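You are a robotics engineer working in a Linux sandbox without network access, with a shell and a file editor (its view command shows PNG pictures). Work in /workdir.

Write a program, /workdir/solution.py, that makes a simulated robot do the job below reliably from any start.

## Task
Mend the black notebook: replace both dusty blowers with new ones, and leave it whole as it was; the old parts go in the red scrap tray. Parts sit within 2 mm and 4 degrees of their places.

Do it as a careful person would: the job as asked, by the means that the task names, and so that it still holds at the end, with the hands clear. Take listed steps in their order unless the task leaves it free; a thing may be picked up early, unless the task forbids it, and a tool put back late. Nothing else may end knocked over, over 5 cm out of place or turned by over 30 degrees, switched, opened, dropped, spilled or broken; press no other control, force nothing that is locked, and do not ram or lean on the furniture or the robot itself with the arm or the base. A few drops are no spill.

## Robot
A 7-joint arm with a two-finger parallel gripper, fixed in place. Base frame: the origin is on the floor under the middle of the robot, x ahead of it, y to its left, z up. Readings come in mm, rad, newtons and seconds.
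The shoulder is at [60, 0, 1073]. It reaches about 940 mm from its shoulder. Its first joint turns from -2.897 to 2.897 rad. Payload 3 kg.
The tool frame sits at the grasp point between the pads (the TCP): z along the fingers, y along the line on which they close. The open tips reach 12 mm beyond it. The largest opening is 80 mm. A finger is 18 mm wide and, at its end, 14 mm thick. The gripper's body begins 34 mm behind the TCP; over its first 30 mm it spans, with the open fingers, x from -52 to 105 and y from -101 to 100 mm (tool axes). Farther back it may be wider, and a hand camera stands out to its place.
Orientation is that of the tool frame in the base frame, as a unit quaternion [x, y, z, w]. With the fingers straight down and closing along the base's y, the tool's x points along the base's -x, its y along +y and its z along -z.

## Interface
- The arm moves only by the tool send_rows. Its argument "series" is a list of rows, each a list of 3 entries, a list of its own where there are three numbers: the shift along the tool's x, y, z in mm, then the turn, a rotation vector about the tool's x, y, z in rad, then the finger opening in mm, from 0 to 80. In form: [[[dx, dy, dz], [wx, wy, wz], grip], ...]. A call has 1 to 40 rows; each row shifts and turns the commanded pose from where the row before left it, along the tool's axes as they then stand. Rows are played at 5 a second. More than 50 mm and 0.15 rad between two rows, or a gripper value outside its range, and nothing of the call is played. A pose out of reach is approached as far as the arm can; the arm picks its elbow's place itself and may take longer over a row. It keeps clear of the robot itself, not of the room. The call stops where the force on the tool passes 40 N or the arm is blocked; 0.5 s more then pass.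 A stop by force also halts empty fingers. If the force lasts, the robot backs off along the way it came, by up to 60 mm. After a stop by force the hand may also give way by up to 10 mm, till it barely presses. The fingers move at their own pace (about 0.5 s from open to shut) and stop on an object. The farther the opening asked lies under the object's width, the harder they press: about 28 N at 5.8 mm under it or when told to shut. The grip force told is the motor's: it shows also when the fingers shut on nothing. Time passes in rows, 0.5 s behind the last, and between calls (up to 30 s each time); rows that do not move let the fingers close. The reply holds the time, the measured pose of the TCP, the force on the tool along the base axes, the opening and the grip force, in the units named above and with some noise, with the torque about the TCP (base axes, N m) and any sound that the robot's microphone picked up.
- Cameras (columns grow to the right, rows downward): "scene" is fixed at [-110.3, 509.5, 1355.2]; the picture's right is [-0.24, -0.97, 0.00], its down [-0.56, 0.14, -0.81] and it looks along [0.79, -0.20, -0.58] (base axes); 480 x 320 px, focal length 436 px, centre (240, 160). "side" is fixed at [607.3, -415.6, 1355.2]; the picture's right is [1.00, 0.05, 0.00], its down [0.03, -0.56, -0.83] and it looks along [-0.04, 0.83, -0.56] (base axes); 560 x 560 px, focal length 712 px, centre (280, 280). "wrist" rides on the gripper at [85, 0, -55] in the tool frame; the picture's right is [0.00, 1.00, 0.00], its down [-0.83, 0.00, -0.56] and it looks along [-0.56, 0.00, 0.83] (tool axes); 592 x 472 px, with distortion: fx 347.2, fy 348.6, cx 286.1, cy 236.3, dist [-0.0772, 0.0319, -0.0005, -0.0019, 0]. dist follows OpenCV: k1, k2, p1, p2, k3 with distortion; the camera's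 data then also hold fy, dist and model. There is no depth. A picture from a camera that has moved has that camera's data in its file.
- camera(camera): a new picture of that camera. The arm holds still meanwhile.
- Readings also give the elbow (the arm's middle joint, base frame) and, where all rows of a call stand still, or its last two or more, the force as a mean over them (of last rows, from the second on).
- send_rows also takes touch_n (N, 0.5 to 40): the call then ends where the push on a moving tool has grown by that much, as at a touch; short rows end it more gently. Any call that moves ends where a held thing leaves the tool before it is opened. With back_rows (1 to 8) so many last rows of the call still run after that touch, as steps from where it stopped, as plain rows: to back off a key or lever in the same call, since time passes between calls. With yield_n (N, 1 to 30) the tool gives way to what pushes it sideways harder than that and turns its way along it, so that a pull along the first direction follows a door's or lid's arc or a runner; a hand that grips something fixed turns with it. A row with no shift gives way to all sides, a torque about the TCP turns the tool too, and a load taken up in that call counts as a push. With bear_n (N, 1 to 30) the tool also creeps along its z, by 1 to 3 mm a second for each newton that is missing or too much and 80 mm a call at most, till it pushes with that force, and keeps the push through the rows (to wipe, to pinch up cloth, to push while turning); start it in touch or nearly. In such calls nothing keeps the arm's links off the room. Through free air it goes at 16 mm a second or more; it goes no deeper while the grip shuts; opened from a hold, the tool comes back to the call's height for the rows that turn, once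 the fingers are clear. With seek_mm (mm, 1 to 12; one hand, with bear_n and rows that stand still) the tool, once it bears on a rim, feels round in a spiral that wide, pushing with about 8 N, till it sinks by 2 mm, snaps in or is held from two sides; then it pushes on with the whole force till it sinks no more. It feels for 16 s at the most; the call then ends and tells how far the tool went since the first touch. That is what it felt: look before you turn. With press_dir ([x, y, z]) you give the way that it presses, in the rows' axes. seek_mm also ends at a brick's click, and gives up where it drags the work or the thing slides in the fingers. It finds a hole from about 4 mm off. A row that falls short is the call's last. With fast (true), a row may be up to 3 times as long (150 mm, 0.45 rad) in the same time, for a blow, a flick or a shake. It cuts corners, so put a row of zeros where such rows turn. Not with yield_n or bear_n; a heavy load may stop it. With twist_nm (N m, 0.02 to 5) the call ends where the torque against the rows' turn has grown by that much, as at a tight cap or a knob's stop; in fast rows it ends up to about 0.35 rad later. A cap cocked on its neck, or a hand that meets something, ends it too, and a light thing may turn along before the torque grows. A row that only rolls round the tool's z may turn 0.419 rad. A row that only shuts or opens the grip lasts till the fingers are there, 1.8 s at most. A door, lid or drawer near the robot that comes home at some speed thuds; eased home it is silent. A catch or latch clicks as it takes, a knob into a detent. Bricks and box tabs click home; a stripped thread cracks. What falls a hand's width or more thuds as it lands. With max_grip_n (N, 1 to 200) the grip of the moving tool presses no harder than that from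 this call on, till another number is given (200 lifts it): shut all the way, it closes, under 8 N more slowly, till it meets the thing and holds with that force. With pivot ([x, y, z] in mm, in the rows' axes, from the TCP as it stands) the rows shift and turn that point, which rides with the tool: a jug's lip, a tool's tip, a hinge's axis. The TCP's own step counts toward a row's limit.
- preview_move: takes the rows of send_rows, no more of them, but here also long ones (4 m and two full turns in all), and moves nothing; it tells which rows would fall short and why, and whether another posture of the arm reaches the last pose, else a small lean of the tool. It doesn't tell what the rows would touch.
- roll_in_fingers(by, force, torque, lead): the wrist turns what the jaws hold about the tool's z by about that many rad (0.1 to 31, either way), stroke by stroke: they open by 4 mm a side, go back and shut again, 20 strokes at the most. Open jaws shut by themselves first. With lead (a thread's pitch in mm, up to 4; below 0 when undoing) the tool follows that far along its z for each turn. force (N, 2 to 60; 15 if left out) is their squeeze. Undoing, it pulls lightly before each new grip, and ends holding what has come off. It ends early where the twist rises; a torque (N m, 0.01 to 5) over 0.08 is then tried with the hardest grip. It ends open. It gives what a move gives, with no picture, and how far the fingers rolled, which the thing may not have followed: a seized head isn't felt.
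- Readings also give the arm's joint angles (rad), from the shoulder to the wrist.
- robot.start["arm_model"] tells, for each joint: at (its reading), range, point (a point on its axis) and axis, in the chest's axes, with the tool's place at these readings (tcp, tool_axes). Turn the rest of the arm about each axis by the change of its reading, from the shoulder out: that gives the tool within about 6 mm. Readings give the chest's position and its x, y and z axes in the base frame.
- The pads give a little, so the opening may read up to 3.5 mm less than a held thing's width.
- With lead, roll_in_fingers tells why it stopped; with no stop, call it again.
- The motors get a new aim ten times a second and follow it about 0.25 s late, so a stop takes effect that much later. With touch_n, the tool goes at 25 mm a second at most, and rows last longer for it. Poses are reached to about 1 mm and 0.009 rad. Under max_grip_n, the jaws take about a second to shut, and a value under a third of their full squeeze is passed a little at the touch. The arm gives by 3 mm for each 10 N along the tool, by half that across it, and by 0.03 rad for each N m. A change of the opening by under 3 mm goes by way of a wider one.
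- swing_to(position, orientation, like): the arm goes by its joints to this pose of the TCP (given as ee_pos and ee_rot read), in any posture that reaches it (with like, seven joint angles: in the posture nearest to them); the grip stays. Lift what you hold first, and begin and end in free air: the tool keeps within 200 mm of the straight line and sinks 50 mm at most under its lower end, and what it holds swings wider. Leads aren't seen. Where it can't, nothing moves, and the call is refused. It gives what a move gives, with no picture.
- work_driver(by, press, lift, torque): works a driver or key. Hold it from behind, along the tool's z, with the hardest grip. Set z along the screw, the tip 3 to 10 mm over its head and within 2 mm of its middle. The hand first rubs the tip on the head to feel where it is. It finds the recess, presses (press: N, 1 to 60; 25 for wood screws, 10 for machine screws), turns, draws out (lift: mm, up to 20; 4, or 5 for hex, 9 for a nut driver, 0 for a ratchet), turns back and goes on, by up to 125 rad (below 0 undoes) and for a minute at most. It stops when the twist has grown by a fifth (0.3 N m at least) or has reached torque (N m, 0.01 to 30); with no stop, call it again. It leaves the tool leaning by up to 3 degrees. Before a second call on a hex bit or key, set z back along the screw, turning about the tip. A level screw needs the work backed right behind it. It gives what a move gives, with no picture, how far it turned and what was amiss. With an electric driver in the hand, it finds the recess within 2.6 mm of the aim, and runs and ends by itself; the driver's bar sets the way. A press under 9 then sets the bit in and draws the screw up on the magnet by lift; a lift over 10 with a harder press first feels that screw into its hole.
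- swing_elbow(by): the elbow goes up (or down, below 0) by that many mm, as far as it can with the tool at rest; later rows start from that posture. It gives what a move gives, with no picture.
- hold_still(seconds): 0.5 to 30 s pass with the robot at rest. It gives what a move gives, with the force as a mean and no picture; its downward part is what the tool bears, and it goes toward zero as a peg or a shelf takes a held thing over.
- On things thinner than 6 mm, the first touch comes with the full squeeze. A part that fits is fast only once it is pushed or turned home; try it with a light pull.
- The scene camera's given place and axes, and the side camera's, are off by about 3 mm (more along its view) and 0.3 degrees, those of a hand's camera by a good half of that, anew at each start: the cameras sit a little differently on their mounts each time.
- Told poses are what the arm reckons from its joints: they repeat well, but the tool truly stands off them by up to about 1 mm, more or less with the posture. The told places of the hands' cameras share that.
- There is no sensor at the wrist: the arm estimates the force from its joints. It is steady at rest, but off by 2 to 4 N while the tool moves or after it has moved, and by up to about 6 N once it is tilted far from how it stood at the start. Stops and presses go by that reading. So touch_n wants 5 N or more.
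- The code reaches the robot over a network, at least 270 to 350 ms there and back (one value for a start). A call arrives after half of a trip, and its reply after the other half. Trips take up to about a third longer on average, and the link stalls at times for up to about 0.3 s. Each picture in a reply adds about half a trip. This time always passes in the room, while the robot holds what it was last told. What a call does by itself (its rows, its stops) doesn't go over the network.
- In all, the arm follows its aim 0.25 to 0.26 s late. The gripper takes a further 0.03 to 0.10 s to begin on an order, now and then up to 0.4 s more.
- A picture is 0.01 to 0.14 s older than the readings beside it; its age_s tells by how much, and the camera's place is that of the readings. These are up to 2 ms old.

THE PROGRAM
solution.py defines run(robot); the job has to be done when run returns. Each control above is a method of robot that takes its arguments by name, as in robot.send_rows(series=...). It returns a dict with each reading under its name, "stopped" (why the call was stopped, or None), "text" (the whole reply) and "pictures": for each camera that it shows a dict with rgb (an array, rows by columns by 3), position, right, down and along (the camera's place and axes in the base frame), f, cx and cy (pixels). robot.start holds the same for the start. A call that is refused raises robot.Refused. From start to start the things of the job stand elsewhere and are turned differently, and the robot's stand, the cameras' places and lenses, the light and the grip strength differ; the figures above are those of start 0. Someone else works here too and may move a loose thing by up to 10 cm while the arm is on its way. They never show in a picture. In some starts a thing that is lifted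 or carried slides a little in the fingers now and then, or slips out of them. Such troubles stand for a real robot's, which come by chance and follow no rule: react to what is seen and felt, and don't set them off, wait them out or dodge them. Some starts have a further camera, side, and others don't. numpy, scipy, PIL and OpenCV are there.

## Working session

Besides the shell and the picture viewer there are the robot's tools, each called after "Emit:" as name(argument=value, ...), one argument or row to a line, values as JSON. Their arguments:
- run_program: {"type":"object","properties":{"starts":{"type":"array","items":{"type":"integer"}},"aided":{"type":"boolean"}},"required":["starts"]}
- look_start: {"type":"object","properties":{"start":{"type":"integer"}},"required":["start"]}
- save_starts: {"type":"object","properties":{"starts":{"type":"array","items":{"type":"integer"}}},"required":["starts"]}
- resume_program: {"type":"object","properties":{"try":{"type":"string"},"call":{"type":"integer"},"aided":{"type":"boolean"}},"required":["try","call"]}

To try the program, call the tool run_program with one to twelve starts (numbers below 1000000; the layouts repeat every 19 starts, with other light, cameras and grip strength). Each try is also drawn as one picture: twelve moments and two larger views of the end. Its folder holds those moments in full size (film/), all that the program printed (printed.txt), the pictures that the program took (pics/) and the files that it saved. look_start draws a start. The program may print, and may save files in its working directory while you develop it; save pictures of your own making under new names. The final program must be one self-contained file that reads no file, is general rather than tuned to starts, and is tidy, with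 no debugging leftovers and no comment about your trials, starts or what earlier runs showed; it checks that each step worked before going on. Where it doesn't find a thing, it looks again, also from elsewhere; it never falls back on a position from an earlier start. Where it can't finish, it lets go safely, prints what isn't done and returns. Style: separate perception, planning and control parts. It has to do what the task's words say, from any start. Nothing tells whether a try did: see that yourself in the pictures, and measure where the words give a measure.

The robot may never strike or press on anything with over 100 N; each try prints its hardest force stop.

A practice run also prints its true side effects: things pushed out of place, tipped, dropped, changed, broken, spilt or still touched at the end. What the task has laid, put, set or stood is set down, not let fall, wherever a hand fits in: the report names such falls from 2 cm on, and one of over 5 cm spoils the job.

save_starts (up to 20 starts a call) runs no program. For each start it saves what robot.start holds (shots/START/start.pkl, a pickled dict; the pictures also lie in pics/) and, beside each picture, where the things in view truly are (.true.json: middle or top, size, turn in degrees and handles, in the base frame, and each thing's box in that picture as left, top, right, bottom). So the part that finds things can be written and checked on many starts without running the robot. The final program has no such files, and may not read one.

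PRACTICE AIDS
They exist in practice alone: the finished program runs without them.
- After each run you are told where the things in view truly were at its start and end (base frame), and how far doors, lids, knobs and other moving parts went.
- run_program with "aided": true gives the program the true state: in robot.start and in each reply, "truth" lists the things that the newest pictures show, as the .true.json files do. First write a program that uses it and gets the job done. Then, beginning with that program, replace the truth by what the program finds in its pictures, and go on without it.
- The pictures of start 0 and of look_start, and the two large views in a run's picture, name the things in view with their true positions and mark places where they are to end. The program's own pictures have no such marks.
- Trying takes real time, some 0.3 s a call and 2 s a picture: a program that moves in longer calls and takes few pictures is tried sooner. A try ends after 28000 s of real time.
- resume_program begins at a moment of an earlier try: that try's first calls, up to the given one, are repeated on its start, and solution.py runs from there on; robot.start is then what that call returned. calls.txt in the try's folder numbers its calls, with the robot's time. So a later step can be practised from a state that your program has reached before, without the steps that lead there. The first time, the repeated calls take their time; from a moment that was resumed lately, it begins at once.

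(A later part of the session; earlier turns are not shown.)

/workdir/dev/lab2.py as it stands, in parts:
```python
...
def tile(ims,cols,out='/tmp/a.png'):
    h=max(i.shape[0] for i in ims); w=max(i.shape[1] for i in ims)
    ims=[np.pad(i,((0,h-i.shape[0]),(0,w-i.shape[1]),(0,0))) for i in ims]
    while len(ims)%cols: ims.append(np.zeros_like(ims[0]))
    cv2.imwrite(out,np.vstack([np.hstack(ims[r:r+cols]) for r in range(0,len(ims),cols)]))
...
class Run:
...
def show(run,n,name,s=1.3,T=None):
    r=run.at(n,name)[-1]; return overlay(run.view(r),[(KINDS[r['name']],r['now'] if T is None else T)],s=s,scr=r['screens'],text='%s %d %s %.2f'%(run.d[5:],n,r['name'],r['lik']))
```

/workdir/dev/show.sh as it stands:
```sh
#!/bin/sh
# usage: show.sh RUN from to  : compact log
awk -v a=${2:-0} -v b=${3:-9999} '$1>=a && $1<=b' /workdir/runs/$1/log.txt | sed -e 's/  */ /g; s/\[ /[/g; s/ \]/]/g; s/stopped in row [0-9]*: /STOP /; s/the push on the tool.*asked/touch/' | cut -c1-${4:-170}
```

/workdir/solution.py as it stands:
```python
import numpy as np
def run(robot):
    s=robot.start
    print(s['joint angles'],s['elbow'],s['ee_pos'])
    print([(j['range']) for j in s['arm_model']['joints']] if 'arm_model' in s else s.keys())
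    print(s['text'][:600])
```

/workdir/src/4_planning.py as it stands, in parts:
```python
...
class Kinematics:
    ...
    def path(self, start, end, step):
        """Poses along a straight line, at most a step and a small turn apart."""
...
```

```bash
cd /workdir; dev/show.sh 016_start20 34 245 140 | grep "PLAN cover\|PLAN heat\|DROP\|FOUND\|SETB" ; dev/show.sh 016_start20 236 244 140; echo; dev/show.sh 016_start22 34 125 140 | grep -v "max_grip\| mv [1-4] " | grep -v "mv 13\|mv 9\|mv 7"
```

```text
 35 DROP cover [-397.5 -35.7 -19.4 -0. 0.1]
 37 SETBACK dropped cover
 41 FOUND cover 0.87 [-370.2 -33. -39.2 -0.1 0.] 4.9s
 41 PLAN cover lack 0.0 cost 0.06 from [-370.2 -33. -25.9 -0.1 0.] to [-340. -40. -25.7 -0. 0.] 0.0s
 61 FOUND notebook 0.79 [-0.1 -0.1 0.2 -0. 0.] 7.0s
 61 PLAN heat pipe lack 0.0 cost 0.38 from [-0.1 41.9 0.2 -0. 0.] to [-640. -14.1 -24.8 -0. 0.] 0.0s
 70 SETBACK a part slipped out of the fingers
 74 FOUND heat pipe 0.82 [-0. 42. -2.6 -0.5 0.4] 2.5s
 74 PLAN heat pipe lack 0.0 cost 0.38 from [-0. 41.9 1.1 -0.5 0.4] to [-640. -14.1 -24.8 -0. 0.] 0.0s
104 DROP dusty blower [-1.5 10.1 11.4 0.1 0.2]
106 SETBACK dropped dusty blower
110 FOUND dusty blower 0.88 [-33.3 18.4 0.3 0.7 9.2] 1.5s
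156 SETBACK a part slipped out of the fingers
160 FOUND new blower 0.83 [197.2 57.6 -16.1 0.2 0.7] 2.6s
220 PLAN heat pipe lack 0.0 cost 0.49 from [-640.6 -8.6 -10.8 -3.7 6.] to [0. 41.7 0.4 0.1 0.] 0.0s
230 DROP heat pipe [-343. 14.2 -2. -1.6 3.3]
232 SETBACK dropped heat pipe
236 FOUND heat pipe 0.86 [-373.9 10.2 -27.8 -2.4 4.3] 3.9s
236 PLAN heat pipe lack 6.6 cost 0.64 from [-373.9 9.8 -21.7 -2.4 4.3] to [0. 41.7 2.9 0.1 0.] 0.1s
236 PLAN heat pipe lack 0.0 cost 0.38 from [-640. -14.1 -24.8 -0. 0.] to [0. 41.7 0.4 0.1 0.] 0.0s
236 PLAN heat pipe lack 6.6 cost 0.54 from [-373.9 9.8 -21.7 -2.4 4.3] to [-640. -14.1 -22.3 -0. 0.] 0.2s
238 PLAN heat pipe lack 6.3 cost 0.64 from [-373.8 9.5 -21.4 -2.4 4.3] to [0. 41.7 2.9 0.1 0.] 0.1s
238 PLAN heat pipe lack 0.0 cost 0.38 from [-640. -14.1 -24.8 -0. 0.] to [0. 41.7 0.4 0.1 0.] 0.0s
238 PLAN heat pipe lack 6.3 cost 0.54 from [-373.8 9.5 -21.4 -2.4 4.3] to [-640. -14.1 -22.3 -0. 0.] 0.2s
243 SETBACK the fingers met something at the heat pipe
243 PLAN heat pipe lack 6.4 cost 1.09 from [-373.8 9.7 -21.5 -2.4 4.2] to [0. 41.7 2.9 0.1 0.] 0.1s
243 PLAN heat pipe lack 0.0 cost 0.68 from [-640. -14.1 -24.8 -0. 0.] to [0. 41.7 0.4 0.1 0.] 0.0s
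243 PLAN heat pipe lack 6.4 cost 0.99 from [-373.8 9.7 -21.5 -2.4 4.2] to [-640. -14.1 -22.3 -0. 0.] 0.2s
236 FOUND heat pipe 0.86 [-373.9 10.2 -27.8 -2.4 4.3] 3.9s
236 PLAN heat pipe lack 6.6 cost 0.64 from [-373.9 9.8 -21.7 -2.4 4.3] to [0. 41.7 2.9 0.1 0.] 0.1s
236 PLAN heat pipe lack 0.0 cost 0.38 from [-640. -14.1 -24.8 -0. 0.] to [0. 41.7 0.4 0.1 0.] 0.0s
236 PLAN heat pipe lack 6.6 cost 0.54 from [-373.9 9.8 -21.7 -2.4 4.3] to [-640. -14.1 -22.3 -0. 0.] 0.2s
237 mv 13 [-374.6 9.2 68.4 -2.4 4.3] w 41.0 F [2.8 -0.2 2.1] 
238 SEE heat pipe 0.88 [-373.8 9.9 -27.6 -2.4 4.3] d [0.1 -0.3 0.3 0.3 -1.5 1.4] 
238 PLAN heat pipe lack 6.3 cost 0.64 from [-373.8 9.5 -21.4 -2.4 4.3] to [0. 41.7 2.9 0.1 0.] 0.1s
238 PLAN heat pipe lack 0.0 cost 0.38 from [-640. -14.1 -24.8 -0. 0.] to [0. 41.7 0.4 0.1 0.] 0.0s
238 PLAN heat pipe lack 6.3 cost 0.54 from [-373.8 9.5 -21.4 -2.4 4.3] to [-640. -14.1 -22.3 -0. 0.] 0.2s
239 mv 1 [-374.3 9.3 68.3 -2.6 4.1] w 41.0 F [2.7 -0.3 2.4] 
240 SEE heat pipe 0.87 [-373.8 10. -27.7 -2.4 4.4] d [0. 0.1 -0.1 2.4 0.1 -0.1] 
241 mv 7 {'touch_n': 12} [-375. 8.9 2.7 -2.1 4.5] w 41.0 F [0.9 -0.6 1.] 
242 SEE heat pipe 0.84 [-373.8 10.1 -27.6 -2.4 4.2] d [-0.1 0.1 0. -3.3 3.2 -1.1] 
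243 mv 6 {'touch_n': 7} [-374.4 9.3 -14.8 -2. 4.3] w 41.0 F [2.6 -0.2 2.2] STOP the force on the tool changed by as much as was asked; the c
243 SETBACK the fingers met something at the heat pipe
243 PLAN heat pipe lack 6.4 cost 1.09 from [-373.8 9.7 -21.5 -2.4 4.2] to [0. 41.7 2.9 0.1 0.] 0.1s
243 PLAN heat pipe lack 0.0 cost 0.68 from [-640. -14.1 -24.8 -0. 0.] to [0. 41.7 0.4 0.1 0.] 0.0s
243 PLAN heat pipe lack 6.4 cost 0.99 from [-373.8 9.7 -21.5 -2.4 4.2] to [-640. -14.1 -22.3 -0. 0.] 0.2s
244 mv 1 [-374.4 9. 11.3 -2. 4.4] w 41.0 F [0.3 -0.8 -1.2] 

 34 mv 6 [-73.1 -7.2 22.4 0.3 0.2] w 43.7 F [2.8 1.3 1.7] 
 35 DROP cover [-103.1 -9.1 9.2 0. 0.1]
 37 SETBACK dropped cover
 41 FOUND cover 0.93 [-73.3 -7. 3. 0. 0.] 4.7s
 41 PLAN cover lack 0.0 cost 0.26 from [-73.3 -7. 16.3 0. 0.] to [-520. -40. -25.7 0. 0.] 0.0s
 43 SEE cover 0.85 [-73.1 -6.9 3.1 -0. 0.1] d [0.2 0.2 0.1 0.4 -1.8 -0.4] 
 45 SEE cover 0.84 [-72.9 -7. 2.9 -0. 0.1] d [0.1 -0.1 -0.2 0.3 0.2 -0.2] 
 46 mv 6 {'touch_n': 7} [-73.1 -7. 15.7 0.1 0.] w 50.5 F [1.9 0.3 3.6] 
 49 SEE cover 0.79 [-73. -7.2 11.3 -0. 0.] d [-0.3 0.3 -0.1 -0.6 0.9 -1.1] 
 50 mv 33 [-519.8 -37.9 -5.9 0.1 0.1] w 43.5 F [1.4 1.2 2.3] 
 51 NOT cover 0.49 [-519.7 -37.6 -18.6 -0. 0.] d [0. 0. 0. 0. 0. 0.] 
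 51 NOT cover 0.44 [-519.7 -37.6 -18.6 -0. 0.] d [0. 0. 0. 0. 0. 0.] 
 51 SETBACK the cover was not where it had been
 53 mv 11 {'touch_n': 6} [-520.6 -37.5 -19.5 0.1 0.] w 43.5 F [1.9 -1.5 4.5] STOP the force on the tool changed by as much as was asked; the
 61 FOUND cover 0.86 [-503.7 -36.9 -38.9 0.2 0.] 5.2s
 61 PLAN cover lack 0.0 cost 0.04 from [-503.8 -36.9 -25.6 0.2 0.] to [-440. -40. -25.7 0. 0.] 0.0s
 63 SEE cover 0.87 [-503.6 -36.7 -39.3 0.2 0.1] d [0.1 0.2 -0.4 -0.2 -1.2 -0.4] 
 65 SEE cover 0.80 [-503.8 -36.8 -39.2 0.2 0.] d [-0.2 -0.1 0.1 0.4 1.2 0.4] 
 66 mv 6 {'touch_n': 7} [-504.5 -37.2 -25.8 0. 0.3] w 51.0 F [0.4 1.1 2.9] 
 69 SEE cover 0.78 [-503.6 -36.8 -31.6 0.2 0.] d [0.1 -0.1 -0. -0.7 2.3 -1.8] 
 70 mv 6 [-440.5 -40.8 -5. 0. 0.3] w 43.7 F [2.5 2.5 1.] 
 71 SEE cover 0.77 [-439.8 -40.2 -18.6 0.2 0.] d [0. -0. 0. 0.2 0.1 -0.] 
 73 mv 11 {'touch_n': 6} [-441. -40.2 -25.7 0. 0.3] w 43.7 F [1.9 -0.7 6.1] STOP the force on the tool changed by as much as was asked; the 
 79 SEE cover 0.88 [-440. -39.8 -39.2 0.1 0.1] d [0.3 -0.1 -0.1 -0.5 -3.2 -1.4] 
 79 STEP look_inside t=170
 81 FOUND notebook 0.79 [-0.1 0. 0.1 -0. 0.] 6.9s
 81 STEP lay_pipe_aside t=174
 81 PLAN heat pipe lack 0.0 cost 0.47 from [-0. 42. 0.1 -0. 0.] to [-244.1 -40. -24.8 -90. 0.] 0.0s
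 83 SEE heat pipe 0.91 [0.1 42.1 -3.3 -0. 0.] d [0.1 0.1 0.3 -0.2 0.5 0.4] 
 85 SEE heat pipe 0.86 [0.1 42. -3.3 -0. 0.2] d [-0. -0.1 -0. -2.2 -1.6 0.2] 
 86 mv 6 {'touch_n': 7} [-0.1 42.1 0.3 -0.2 0.1] w 41.0 F [2.3 1. 2.5] 
 89 SEE heat pipe 0.87 [0. 41.5 4.7 0. 0.1] d [0.1 0.2 -0.4 3.4 2. 0.] 
 90 mv 18 [-228.8 -35.2 24.4 -83.9 0.2] w 37.3 F [7.9 -2.2 3.2] 
 91 DROP heat pipe [-243.1 -38.6 -4.5 -89.8 0.7]
 93 SETBACK dropped heat pipe
 97 FOUND heat pipe 0.93 [-227.2 -33.2 -22.2 -72.2 27.7] 7.5s
 97 PLAN heat pipe lack 3.2 cost 1.11 from [-228. -40.8 -14.6 -67.8 25.7] to [-244.1 -48.2 -21.4 -90. 10.] 0.4s
 97 PLAN heat pipe lack 0.0 cost 0.13 from [-244.1 -40. -24.8 -90. 0.] to [-244.1 -40. -24.8 -90. 0.] 0.0s
 97 PLAN heat pipe lack 3.2 cost 1.11 from [-228. -40.8 -14.6 -67.8 25.7] to [-244.1 -48.2 -21.4 -90. 10.] 0.4s
 99 SEE heat pipe 0.87 [-227.3 -33.5 -21.7 -72.2 28.] d [0.3 0. 0.5 4.2 -1.2 -0.4] 
 99 PLAN heat pipe lack 3.2 cost 1.11 from [-228.2 -41.1 -14.1 -67.8 26.] to [-244.1 -48.2 -21.4 -90. 10.] 0.4s
 99 PLAN heat pipe lack 0.0 cost 0.13 from [-244.1 -40. -24.8 -90. 0.] to [-244.1 -40. -24.8 -90. 0.] 0.0s
 99 PLAN heat pipe lack 3.2 cost 1.11 from [-228.2 -41.1 -14.1 -67.8 26.] to [-244.1 -48.2 -21.4 -90. 10.] 0.4s
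101 SEE heat pipe 0.87 [-227.4 -33.3 -21.6 -72.2 28.1] d [-0.2 0. 0.1 1.2 -0.2 -0.3] 
103 SEE heat pipe 0.86 [-227.4 -32.9 -21.7 -72.1 27.7] d [-0.4 0.1 -0.1 -4.3 3.7 0.2] 
104 mv 6 {'touch_n': 7} [-227.4 -40.2 -14. -67.9 25.6] w 41.0 F [1.1 0.1 4.4] 
107 SEE heat pipe 0.80 [-226.7 -32.5 -14.3 -71.8 27.1] d [-0.6 0.3 -0.4 -10.2 3. 0.7] 
108 mv 8 [-244.7 -48.5 1.7 -90.1 9.7] w 33.8 F [1.8 1. 2.5] 
109 SEE heat pipe 0.85 [-244.4 -39.6 -5.7 -90.1 1.] d [0.1 0.1 0. 7.2 -16. -2.7] 
111 mv 12 {'touch_n': 6} [-244.4 -49.3 -20.7 -90.1 10.7] w 33.8 F [1.1 0. 4.1] STOP the force on the tool changed by as much as was asked; t
117 SEE heat pipe 0.86 [-245. -40.7 -29.6 -90.1 3.9] d [0.5 -0.9 -1.7 66.3 -2.5 1.2] 
117 STEP scrap t=245
117 PLAN dusty blower lack 0.0 cost 0.28 from [-98. 42.1 -0.8 -0. 0.] to [247.7 -74.9 -7.5 -0. 0.] 0.1s
118 mv 14 [-98.4 41.8 64.1 0.1 0.3] w 61.0 F [0.7 0.8 2.4] 
119 NOT dusty blower 0.30 [-98. 42.1 -6.2 -0. 0.] d [0. 0. 0. 0. 0. 0.] 
119 NOT dusty blower 0.22 [-98. 42.1 -6.2 -0. 0.] d [0. 0. 0. 0. 0. 0.] 
119 SETBACK the dusty blower was not where it had been
121 NOT notebook 0.12 [-0.1 0. 0.1 -0. 0.] d [0. 0. 0. 0. 0. 0.] 
121 FOUND notebook 0.89 [-39.8 -32.8 0.3 4.2 0.] 7.2s
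121 SEE dusty blower 0.90 [-140.2 1.6 -5.3 4.3 0.3] d [0.4 -0.3 0.6 -5.1 0.1 2.1] dust 0.84
121 PLAN dusty blower lack 0.0 cost 0.58 from [-140.2 1.6 0.1 -175.7 0.3] to [247.7 -74.9 -7.5 180. 0.] 0.1s
122 mv 12 [-140.6 1.4 64.9 -175.8 0.3] w 61.0 F [2.4 -0.3 2.1] 
123 SEE dusty blower 0.88 [-140.5 1.9 -5.9 4.4 0.4] d [-0.3 0.3 -0.5 11.6 -1.9 0.3] dust 0.73
124 mv 5 {'touch_n': 12} [-140.5 2. 23.2 -175.6 0.3] w 61.0 F [1.4 1.9 2.2] 
125 SEE dusty blower 0.86 [-140.7 2. -5.9 4.3 0.2] d [-0.2 0.2 -0.1 -3.3 0.8 -1.8] dust 0.94
```

```bash
cd /workdir; dev/show.sh 016_start23 250 282 150; cat > /tmp/v.py <<'E'
import sys; sys.path.insert(0,'dev')
from lab2 import *
r=Run('016_start20'); q=Run('016_start23')
n=[x['pic'] for x in r.R if x['name']=='heat pipe' and x['pic']>232]; m=[x['pic'] for x in q.R if x['name']=='heat pipe' and x['pic']>252]
tile([show(r,n[0],'pipe',1.),show(r,n[2],'pipe',1.),show(q,m[0],'pipe',1.),show(q,m[2],'pipe',1.)],2)
E
python3 /tmp/v.py
```

```text
250 mv 2 [-177.2 -16.6 23.2 -65. 2.9] w 39.5 F [-1.8 2.7 -0.4] 
250 DROP heat pipe [-176.7 -16.1 19.3 -64.8 2.5]
251 mv 1 [-177.1 -16.4 35.1 -65.3 3.1] w 39.5 F [-1.2 0.4 -3.7] 
252 mv 3 {'max_grip_n': 200} [-177.4 -16.4 34.9 -65.3 3.1] w 0.0 F [-1.4 0.2 -2.] 
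252 SETBACK dropped heat pipe
253 mv 3 {'max_grip_n': 200} [-177.4 -16.4 34.9 -65.3 3.1] w 0.0 F [-1.7 0. -2.5] 
254 mv 4 [-178. -17.5 75.4 -65.1 3.] w 0.0 F [-1.8 1.2 -1.9] 
255 mv 4 [-177.5 -22.5 124.7 -90.3 0.5] w 79.5 F [-3.6 2. -0.4] 
256 FOUND heat pipe 0.83 [-201. -26.2 -20.9 -80.6 32.9] 6.8s
256 PLAN heat pipe lack 12.4 cost 1.42 from [-203.5 -33.8 -13.7 -75.4 31.3] to [8.3 42.9 4. 0. 10.] 0.2s
256 PLAN heat pipe lack 0.0 cost 0.47 from [-244.1 -40. -24.8 -90. 0.] to [0.2 42.9 0.6 0. 0.] 0.0s
256 PLAN heat pipe lack 12.4 cost 1.17 from [-203.5 -33.8 -13.7 -75.4 31.3] to [-244.1 -48.2 -21.4 -90. 10.] 0.4s
257 mv 7 [-203.7 -33.9 76.5 -75.2 31.6] w 40.5 F [0.4 0.4 0.9] 
258 SEE heat pipe 0.81 [-201.6 -26. -21.4 -80.6 32.5] d [-0.4 -0.7 -0.1 -6.3 -0.1 0.] 
258 PLAN heat pipe lack 12.5 cost 1.41 from [-204. -33.6 -14.2 -75.4 31.] to [8.3 42.9 4. 0. 10.] 0.2s
258 PLAN heat pipe lack 0.0 cost 0.47 from [-244.1 -40. -24.8 -90. 0.] to [0.2 42.9 0.6 0. 0.] 0.0s
258 PLAN heat pipe lack 12.5 cost 1.16 from [-204. -33.6 -14.2 -75.4 31.] to [-244.1 -48.2 -21.4 -90. 10.] 0.4s
259 mv 1 [-204.4 -33.2 75.4 -75.2 31.] w 40.5 F [-0.7 2.4 -1.5] 
260 SEE heat pipe 0.81 [-201.4 -25.8 -21.4 -80.6 32.6] d [-0.1 0.2 -0.1 2.2 0.4 -0.4] 
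261 mv 7 {'touch_n': 12} [-204.4 -34.1 9.6 -75.7 31.1] w 40.5 F [-1.4 1. -1.7] 
262 SEE heat pipe 0.85 [-201.4 -25.4 -21.5 -80.4 32.] d [-0.5 0. -0.1 -8.7 7.8 -0.4] 
263 mv 6 {'touch_n': 7} [-204.2 -33.2 -13.1 -75.2 30.7] w 40.5 F [-3.4 2. 0.2] 
264 mv 3 {'max_grip_n': 200} [-204.4 -32.8 -8.1 -75.4 30.5] w 0.0 F [-2. 2.5 0.4] STOP the force on the tool passed its limit at 40 N (the readings ar
264 SETBACK the fingers do not hold the heat pipe
265 mv 3 {'max_grip_n': 200} [-204.5 -32.9 -8.1 -75.4 30.5] w 0.0 F [-1.1 2.6 1.1] 
266 mv 4 [-204.9 -33.2 31.3 -75.4 30.5] w 0.0 F [-2.7 1.3 -2.2] 
267 mv 1 [-205.1 -33.4 33.9 -75.4 30.5] w 0.0 F [-2.1 2.5 -1.] 
268 mv 7 [-202.3 -32.1 124.5 -90.3 0.4] w 79.8 F [-1.8 0.7 -3.1] 
269 FOUND heat pipe 0.92 [-209.9 -28.2 -26.5 -77.4 15.8] 2.7s
269 PLAN heat pipe lack 0.0 cost 1.13 from [-211.6 -28.2 -20.5 -77.4 15.8] to [0.2 42.9 3.1 0. 0.] 0.0s
270 mv 4 [-212.4 -28.7 69.4 -77.4 15.8] w 40.8 F [-2. -1. -1.9] 
271 SEE heat pipe 0.87 [-210.1 -28. -26.1 -77.5 16.5] d [-0.1 -0. 0.4 11.7 -5.8 0.4] 
272 mv 7 {'touch_n': 12} [-212.5 -28.5 3.8 -77.6 16.4] w 40.8 F [0. 1.3 -4.4] 
273 SEE heat pipe 0.84 [-210. -28.2 -26.4 -77.4 16.] d [0.2 -0. -0.4 -7.5 6.4 -0.6] 
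274 mv 6 {'touch_n': 7} [-211.5 -29. -20.1 -77.1 16.] w 40.8 F [-1.5 1.1 0.2] STOP the force on the tool changed by as much as was asked; the commande
275 mv 1 [-211.8 -28.8 -19. -77.1 16.] w 40.8 F [-1.8 -1. -0.9] 
276 mv 3 {'max_grip_n': 200} [-211.8 -28.8 -19.3 -77.1 16.] w 33.5 F [-2.5 0.1 -1.8] 
277 mv 4 [-211.6 -29. -11.8 -77.1 16.] w 33.5 F [-2. 2.1 -2.2] 
278 SEE heat pipe 0.78 [-209.6 -28. -18.4 -77.3 15.5] d [-0.3 0.6 0. -9.3 1.7 0.9] 
279 mv 17 [0.2 41.7 27.3 -0.1 0.7] w 33.5 F [-3. 1. -3.7] 
280 SEE heat pipe 0.81 [-0.1 42.4 20.5 -0.5 0.3] d [-0.1 0.1 0. 4.1 2.4 -2.5] 
280 SEE notebook 0.81 [0.3 0.6 0.7 0. 0.] d [0.1 -0.3 0.1 0. 0. 0.3] 
281 mv 1 [-0.1 41.6 28.4 0.3 0.7] w 33.5 F [-3.1 0.6 -1.6] 
282 mv 4 {'touch_n': 8} [-0.2 42. 12.5 0.4 0.7] w 33.5 F [-2.2 3.4 -2.4] 
```

View /tmp/a.png

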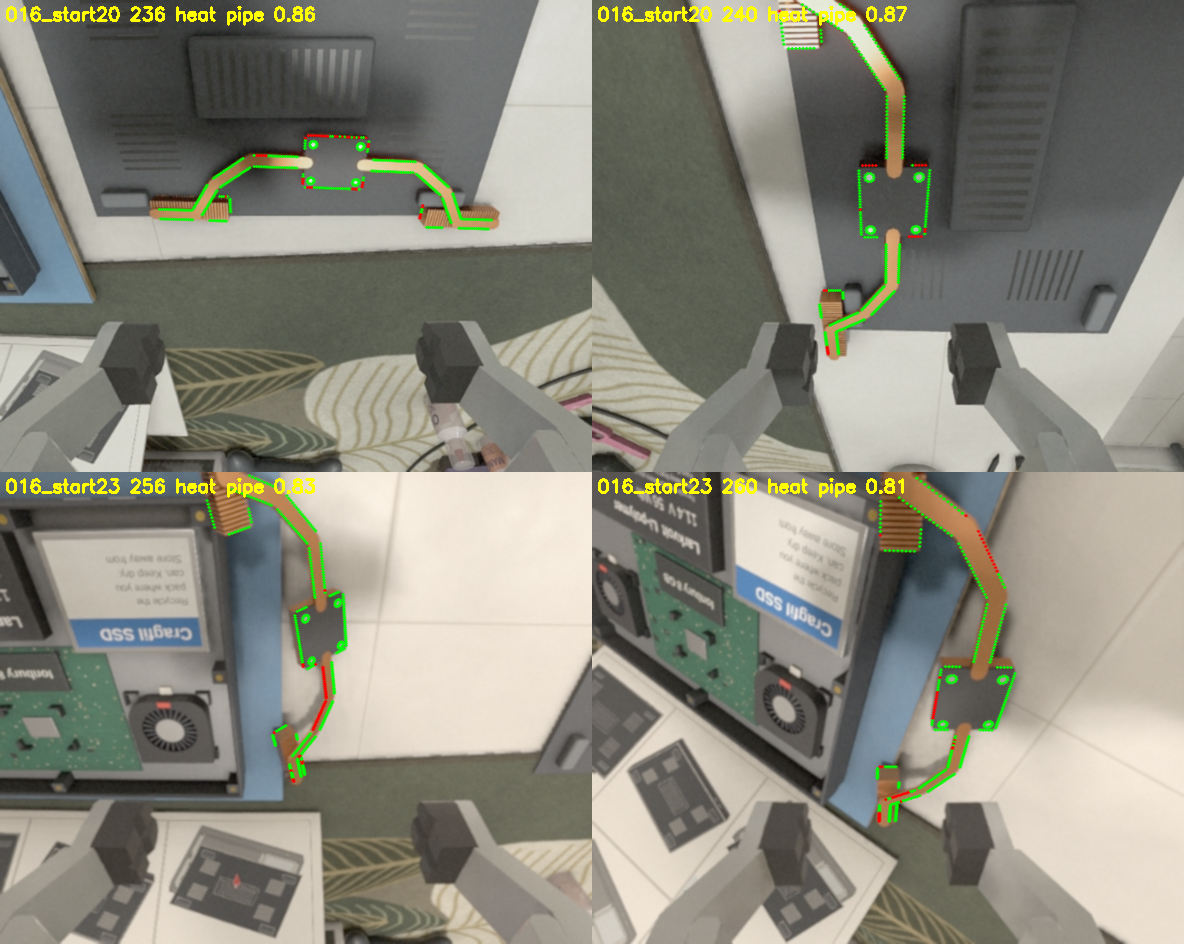

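```bash
cd /workdir && ls && wc -l src/* && cat dev/build.sh && cat src/4_planning*
```

```text
__pycache__
dev
pics
runs
shots
solution.py
src
start0
  142 src/1_geometry.py
  226 src/2_things.py
  390 src/3_perception.py
  260 src/4_planning.py
  470 src/5_control.py
 1488 total
#!/bin/sh
# usage: dev/build.sh [extra dev files...]; with none, the clean program
cd /workdir; cat src/[1-9]_*.py > solution.py
for f in "$@"; do cat dev/$f.py >> solution.py; done
python3 -m py_compile solution.py && wc -l solution.py

# ======================================================================
# Planning
# ======================================================================


def hand(frame, at, heading=0.0, lean=0.0):
    """A tool pose with the fingers down into a frame. The camera stands toward the heading;
    lean tips the hand about the line on which the fingers close, camera side up."""
    return frame @ level(*at, heading) @ pose(turn=(np.pi, 0, 0)) @ pose(turn=(0, lean, 0))


class Kinematics:
    """The arm's reach and the travel of its last joint."""

    ARM, WRIST, TOOL = 719.0, 88.0, 207.0
    TWIST_GAP = np.pi / 4

    def __init__(self, start):
        self.shoulder = np.array(start["chest position"]) + 60 * np.array(start["chest axes"][0])

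    def radius(self, T):
        return np.linalg.norm(T[:2, 3] - self.shoulder[:2])

    def bearing(self, T):
        return np.arctan2(*(T[:2, 3] - self.shoulder[:2])[::-1])

    def spare_reach(self, tool):
        flange = tool[:3, 3] - self.TOOL * tool[:3, 2] - self.shoulder
        along = flange @ tool[:3, 2]
        across = np.linalg.norm(flange - along * tool[:3, 2])
        return self.ARM - np.hypot(along, across - self.WRIST)

    def twist(self, tool):
        """How far the hand is turned, from 0 to 2 pi, past the gap in its last joint's travel."""
        return (yaw_of(tool) - self.bearing(tool) - self.TWIST_GAP) % (2 * np.pi)

    def can_reach(self, tool):
        return self.spare_reach(tool) > 12 and abs(self.twist(tool) - np.pi) < np.pi - 0.45

    def swing(self, start, end):
        """The turn about the vertical between two poses, the way round that the joint allows."""
        return self.twist(end) - self.twist(start) + wrap(self.bearing(end) - self.bearing(start))

    def path(self, start, end, step):
        """Poses along a straight line, at most a step and a small turn apart."""
        swing = self.swing(start, end)
        rest = turn_of(inverse(start) @ level(0, 0, 0, -swing) @ end)
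        shift = end[:3, 3] - start[:3, 3]
        count = int(np.ceil(max(1e-6, np.linalg.norm(shift) / step,
                                (abs(swing) + np.linalg.norm(rest)) / 0.13)))
        poses = []
        for t in np.arange(1, count + 1) / count:
            poses.append(level(0, 0, 0, swing * t) @ start @ pose(turn=rest * t))
            poses[-1][:3, 3] = start[:3, 3] + shift * t
        return poses


@dataclass(eq=False)
class Goal:
    """Where a part is to go: a pose in its holder's frame or, with none, in the base frame."""

    place: np.ndarray
    holder: Thing = None

    @property
    def pose(self):
        return self.place if self.holder is None else self.holder.pose @ self.place

    @property
    def is_seat(self):
        return self.holder is not None and self.holder.kind is CASE

    def is_met(self, thing):
        """Whether a part lies in its seat, or anywhere on the floor of the tray."""
        if self.is_seat:
            miss = offset(self.pose, thing.pose)
            return np.linalg.norm(miss[:3]) < 4 and np.linalg.norm(miss[3:]) < 0.09
        if self.holder is not None:
            x, y, z = offset(self.holder.pose, thing.pose)[:3]
            return abs(x) < 70 and abs(y) < 38 and z < TRAY_FLOOR + thing.kind.shape.depth + 4
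        return distance(self.pose, thing.pose) < 30


@dataclass
class Plan:
    """The tool's pose in a part's frame, the part's goal, and by how much the hand would be
    short of room or reach."""

    grasp: np.ndarray
    goal: Goal
    cost: float
    lack: float = 0.0

    @property
    def total(self):
        return self.cost + 0.5 * self.lack


class Planner:
    """Chooses where to look from, how to grip, where to lay things aside and which way to go."""

    LEANS = np.radians([0, -10, 10, -20, 20, -30, 30])
    BODY_POINTS = faces(HAND_BODY, 8.0, 1)

    def __init__(self, scene, kinematics):
        self.scene, self.kinematics = scene, kinematics

    def hand_points(self, opening):
        return np.vstack([self.BODY_POINTS, faces(finger_solids(opening), 3.5, 1)])

    def clearance(self, points, slack, but=None, ground=BOARD):
        """The height of points above all that is under them or less than slack beside them."""
        bench = self.scene.bench
        least = points[:, 2].min() - bench[2, 3] - ground
        for T, solids in [*self.scene.bodies(but), (bench, LEAFLET)]:
            back = inverse(T)
            enter, leave = crossing(apply(back, points), back[:3, 2],
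                                    widened(solids, (slack, slack, 0)))
            least = min(least, -leave[leave > enter].max(initial=-np.inf))
        return least

    def lookouts(self, target, height):
        """Tool poses for a look at a place from a height: with the camera toward the bench's
        front, and then toward its sides."""
        bench, points = self.scene.bench, self.hand_points(80)
        poses = []
        for heading in yaw_of(bench) + np.array([-np.pi / 2, 0, np.pi]):
            above = level(*target[:2, 3], bench[2, 3] + height, heading)
            outward = level(0, 0, 0, self.kinematics.bearing(target))[:3, 0]
            for shift in (0, -30, 30, -60, 60, -100, 100, -150):
                tool = level(*shift * outward) @ hand(above, (max(0, 0.45 * height - 50), 0, 0))
                if (self.kinematics.can_reach(tool) and self.kinematics.radius(tool) > 300
                        and self.clearance(apply(tool, points), 15) > 20):
                    poses.append(tool)
                    break
        return poses

    def search_round(self, thing):
        """Where to look for a thing, as lookout, middle and span of the search: where it was
        last seen, from ever more sides, and then round that place."""
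        was, round_ = thing.pose, []
        for tool in self.lookouts(was, thing.kind.stand_off + 35)[:1]:
            round_.append((tool, was, 110))
        round_ += [(tool, was, 130) for tool in self.lookouts(was, 210)]
        for x, y in ((-130, 0), (130, 0), (0, -110), (-280, 0), (280, 0)):
            beside = level(*self.scene.bench[:3, :2] @ (x, y)) @ was
            round_ += [(tool, beside, 130) for tool in self.lookouts(beside, 170)[:1]]
        return round_

    def calibration_round(self):
        stands = [((0, -20, 140), -np.pi / 2), ((80, -20, 100), -np.pi / 2),
                  ((-80, -20, 100), -np.pi / 2), ((-40, 0, 100), np.pi), ((40, 0, 100), 0)]
        poses = [hand(self.scene.bench, at, heading) for at, heading in stands]
        return [tool for tool in poses if self.kinematics.can_reach(tool)]

    def route(self, start, end, opening):
        """Stops for the empty hand: a straight line, raised where it comes close to something."""
        points = self.hand_points(opening)
        poses = [start, *self.kinematics.path(start, end, 40)]
        lifts = np.clip([25 - self.clearance(apply(T, points), 12) for T in poses], 0, 100)
        return [*map(raised, poses, maximum_filter1d(lifts, 3)), end]

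    def carry(self, start, end, thing, held):
        """Stops that take a held part low over all that is on its way, to above its goal."""
        points = np.vstack([self.hand_points(thing.kind.width),
                            apply(held, thing.kind.shape.underside)])
        poses = [start, *self.kinematics.path(start, end, 15)]
        heights = [T[2, 3] + 6 - self.clearance(apply(T, points), 10, thing) for T in poses]
        heights = np.minimum(maximum_filter1d(heights, 5), self.scene.bench[2, 3] + 70)
        return [raised(T, z - T[2, 3]) for T, z in zip(poses, heights)]

    def grasps(self, thing):
        """The ways to grip a part, each with a cost for a shallow grip and for its failures.
        A leaning hand, which is short of reach, grips the part on its near side."""
        by_choice, at_most = thing.kind.tips
        for heading, lean, less in product(thing.kind.headings, self.LEANS, (0, 2.5)):
            depth = min(by_choice, at_most - 9 * abs(np.sin(lean))) - less
            tips = (np.clip(-35 * np.sin(lean), -12, 12), 0, -depth)
            grasp = hand(level(0, 0, 0, heading), tips, 0, lean) @ level(0, 0, -TIP)
            failures = sum(abs(grasp[:3, 1] @ failed[:3, 1]) + np.allclose(grasp, failed)
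                           + np.allclose(grasp[:3, :3], failed[:3, :3])
                           for failed in thing.failed_grasps)
            yield grasp, 0.12 * less + 0.15 * failures

    def lack(self, thing, tool):
        """By how much the open hand at a part is short of reach, or of room beside the part."""
        if not self.kinematics.can_reach(tool):
            return 100 + max(0, -self.kinematics.spare_reach(tool))
        points = apply(tool, self.hand_points(thing.kind.opening))
        return (max(0, -self.clearance(points, 1.5, thing, TABLE))
                + max(0, 3 - self.clearance(apply(tool, self.BODY_POINTS), 4.0, thing)))

    def plan(self, thing, goals, origin=None):
        """The best way to take a part to one of the goals, from where it is or from an origin."""
        kinematics, origin = self.kinematics, settled(thing.pose) if origin is None else origin
        free = [goal for goal in goals if goal.is_seat or self.is_free(thing, goal.pose)] or goals
        plans = []
        for (grasp, cost), goal in product(self.grasps(thing), free):
            ends = origin @ grasp, goal.pose @ grasp
            cost += sum(tilt_of(T) + 0.05 * abs(kinematics.twist(T) - np.pi) for T in ends)
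            cost += 0.15 * abs(kinematics.swing(*ends)) + 0.0005 * distance(*ends)
            plans.append(Plan(grasp, goal, cost, 20 * (goal.is_seat and tilt_of(ends[1]) > 0.2)))
        best = None
        for plan in sorted(plans, key=lambda plan: plan.total):
            if best is not None and plan.total >= best.total:
                break
            plan.lack += sum(self.lack(thing, T @ plan.grasp) for T in (origin, plan.goal.pose))
            if best is None or plan.total < best.total:
                best = plan
        return best

    def next_move(self, thing, goals, stands):
        """The plan that takes a part to one of the goals or, where no grip suits both ends, to
        a stand or a parking place at which it can be gripped anew."""
        direct = self.plan(thing, goals)
        if direct.lack < 1:
            return direct
        stages = [stage for stage in [*stands, *self.parking(thing)]
                  if self.is_free(thing, stage.pose) and self.plan(thing, goals, stage.pose).lack < 1]
        detour = self.plan(thing, stages) if stages else direct
        return detour if detour.lack < direct.lack - 1 else direct

    def is_free(self, thing, T, slack=6):
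        return self.clearance(apply(T, thing.kind.shape.underside), slack, thing, TABLE) > -2

    def tray_places(self, thing):
        top = TRAY_FLOOR + thing.kind.shape.depth
        return [Goal(level(x, 0, top, yaw), self.scene.tray)
                for x in (-42, 42) for yaw in thing.kind.headings]

    def parking(self, thing, spared=()):
        """The place on the bare table, near the notebook and well in reach, to lay a part down,
        if there is one; not at the goals that are spared for the heat pipe."""
        scene, shape = self.scene, thing.kind.shape
        cell, (half_x, half_y) = scene.MAP_CELL, scene.MAP_HALF
        y, x = np.mgrid[-half_y:half_y + 1:cell, -half_x:half_x + 1:cell]
        busy = scene.clutter.copy()
        for T, kind in [*((other.pose, other.kind) for other in scene.others(thing)),
                        *((goal.pose, PIPE) for goal in spared)]:
            points = apply(inverse(scene.bench) @ T, kind.shape.underside)
            low, high = points.min(axis=0) - 20, points.max(axis=0) + 20
            busy[(x > low[0]) & (x < high[0]) & (y > low[1]) & (y < high[1])] = 1
        options = []
        for yaw in (0, -np.pi / 2):
            points = apply(level(0, 0, 0, yaw), shape.underside)[:, :2]
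            middle, size = (points.min(axis=0) + points.max(axis=0)) / 2, np.ptp(points, axis=0)
            window = tuple(2 * int(side / cell / 2) + 1 for side in size + 24)
            cost = 3000 * cv2.blur(busy, window) + np.abs(x) + 2 * np.abs(y + 40)
            cost = np.where(np.abs(y + 30) <= 60, cost, np.inf)[::2, ::2].ravel()
            places = np.column_stack([x[::2, ::2].ravel(), y[::2, ::2].ravel()]) - middle
            options += [(cost[k], *places[k], yaw) for k in np.argsort(cost)[:600]]
        places = (scene.bench @ level(x, y, TABLE + shape.depth, yaw)
                  for _, x, y, yaw in sorted(options))
        return next(([Goal(T)] for T in places if self.is_handy(T) and self.is_free(thing, T, 25)), [])

    def is_handy(self, T):
        return (self.kinematics.spare_reach(hand(T, (0, 0, 0))) > 30
                and self.kinematics.radius(T) > 320)
```

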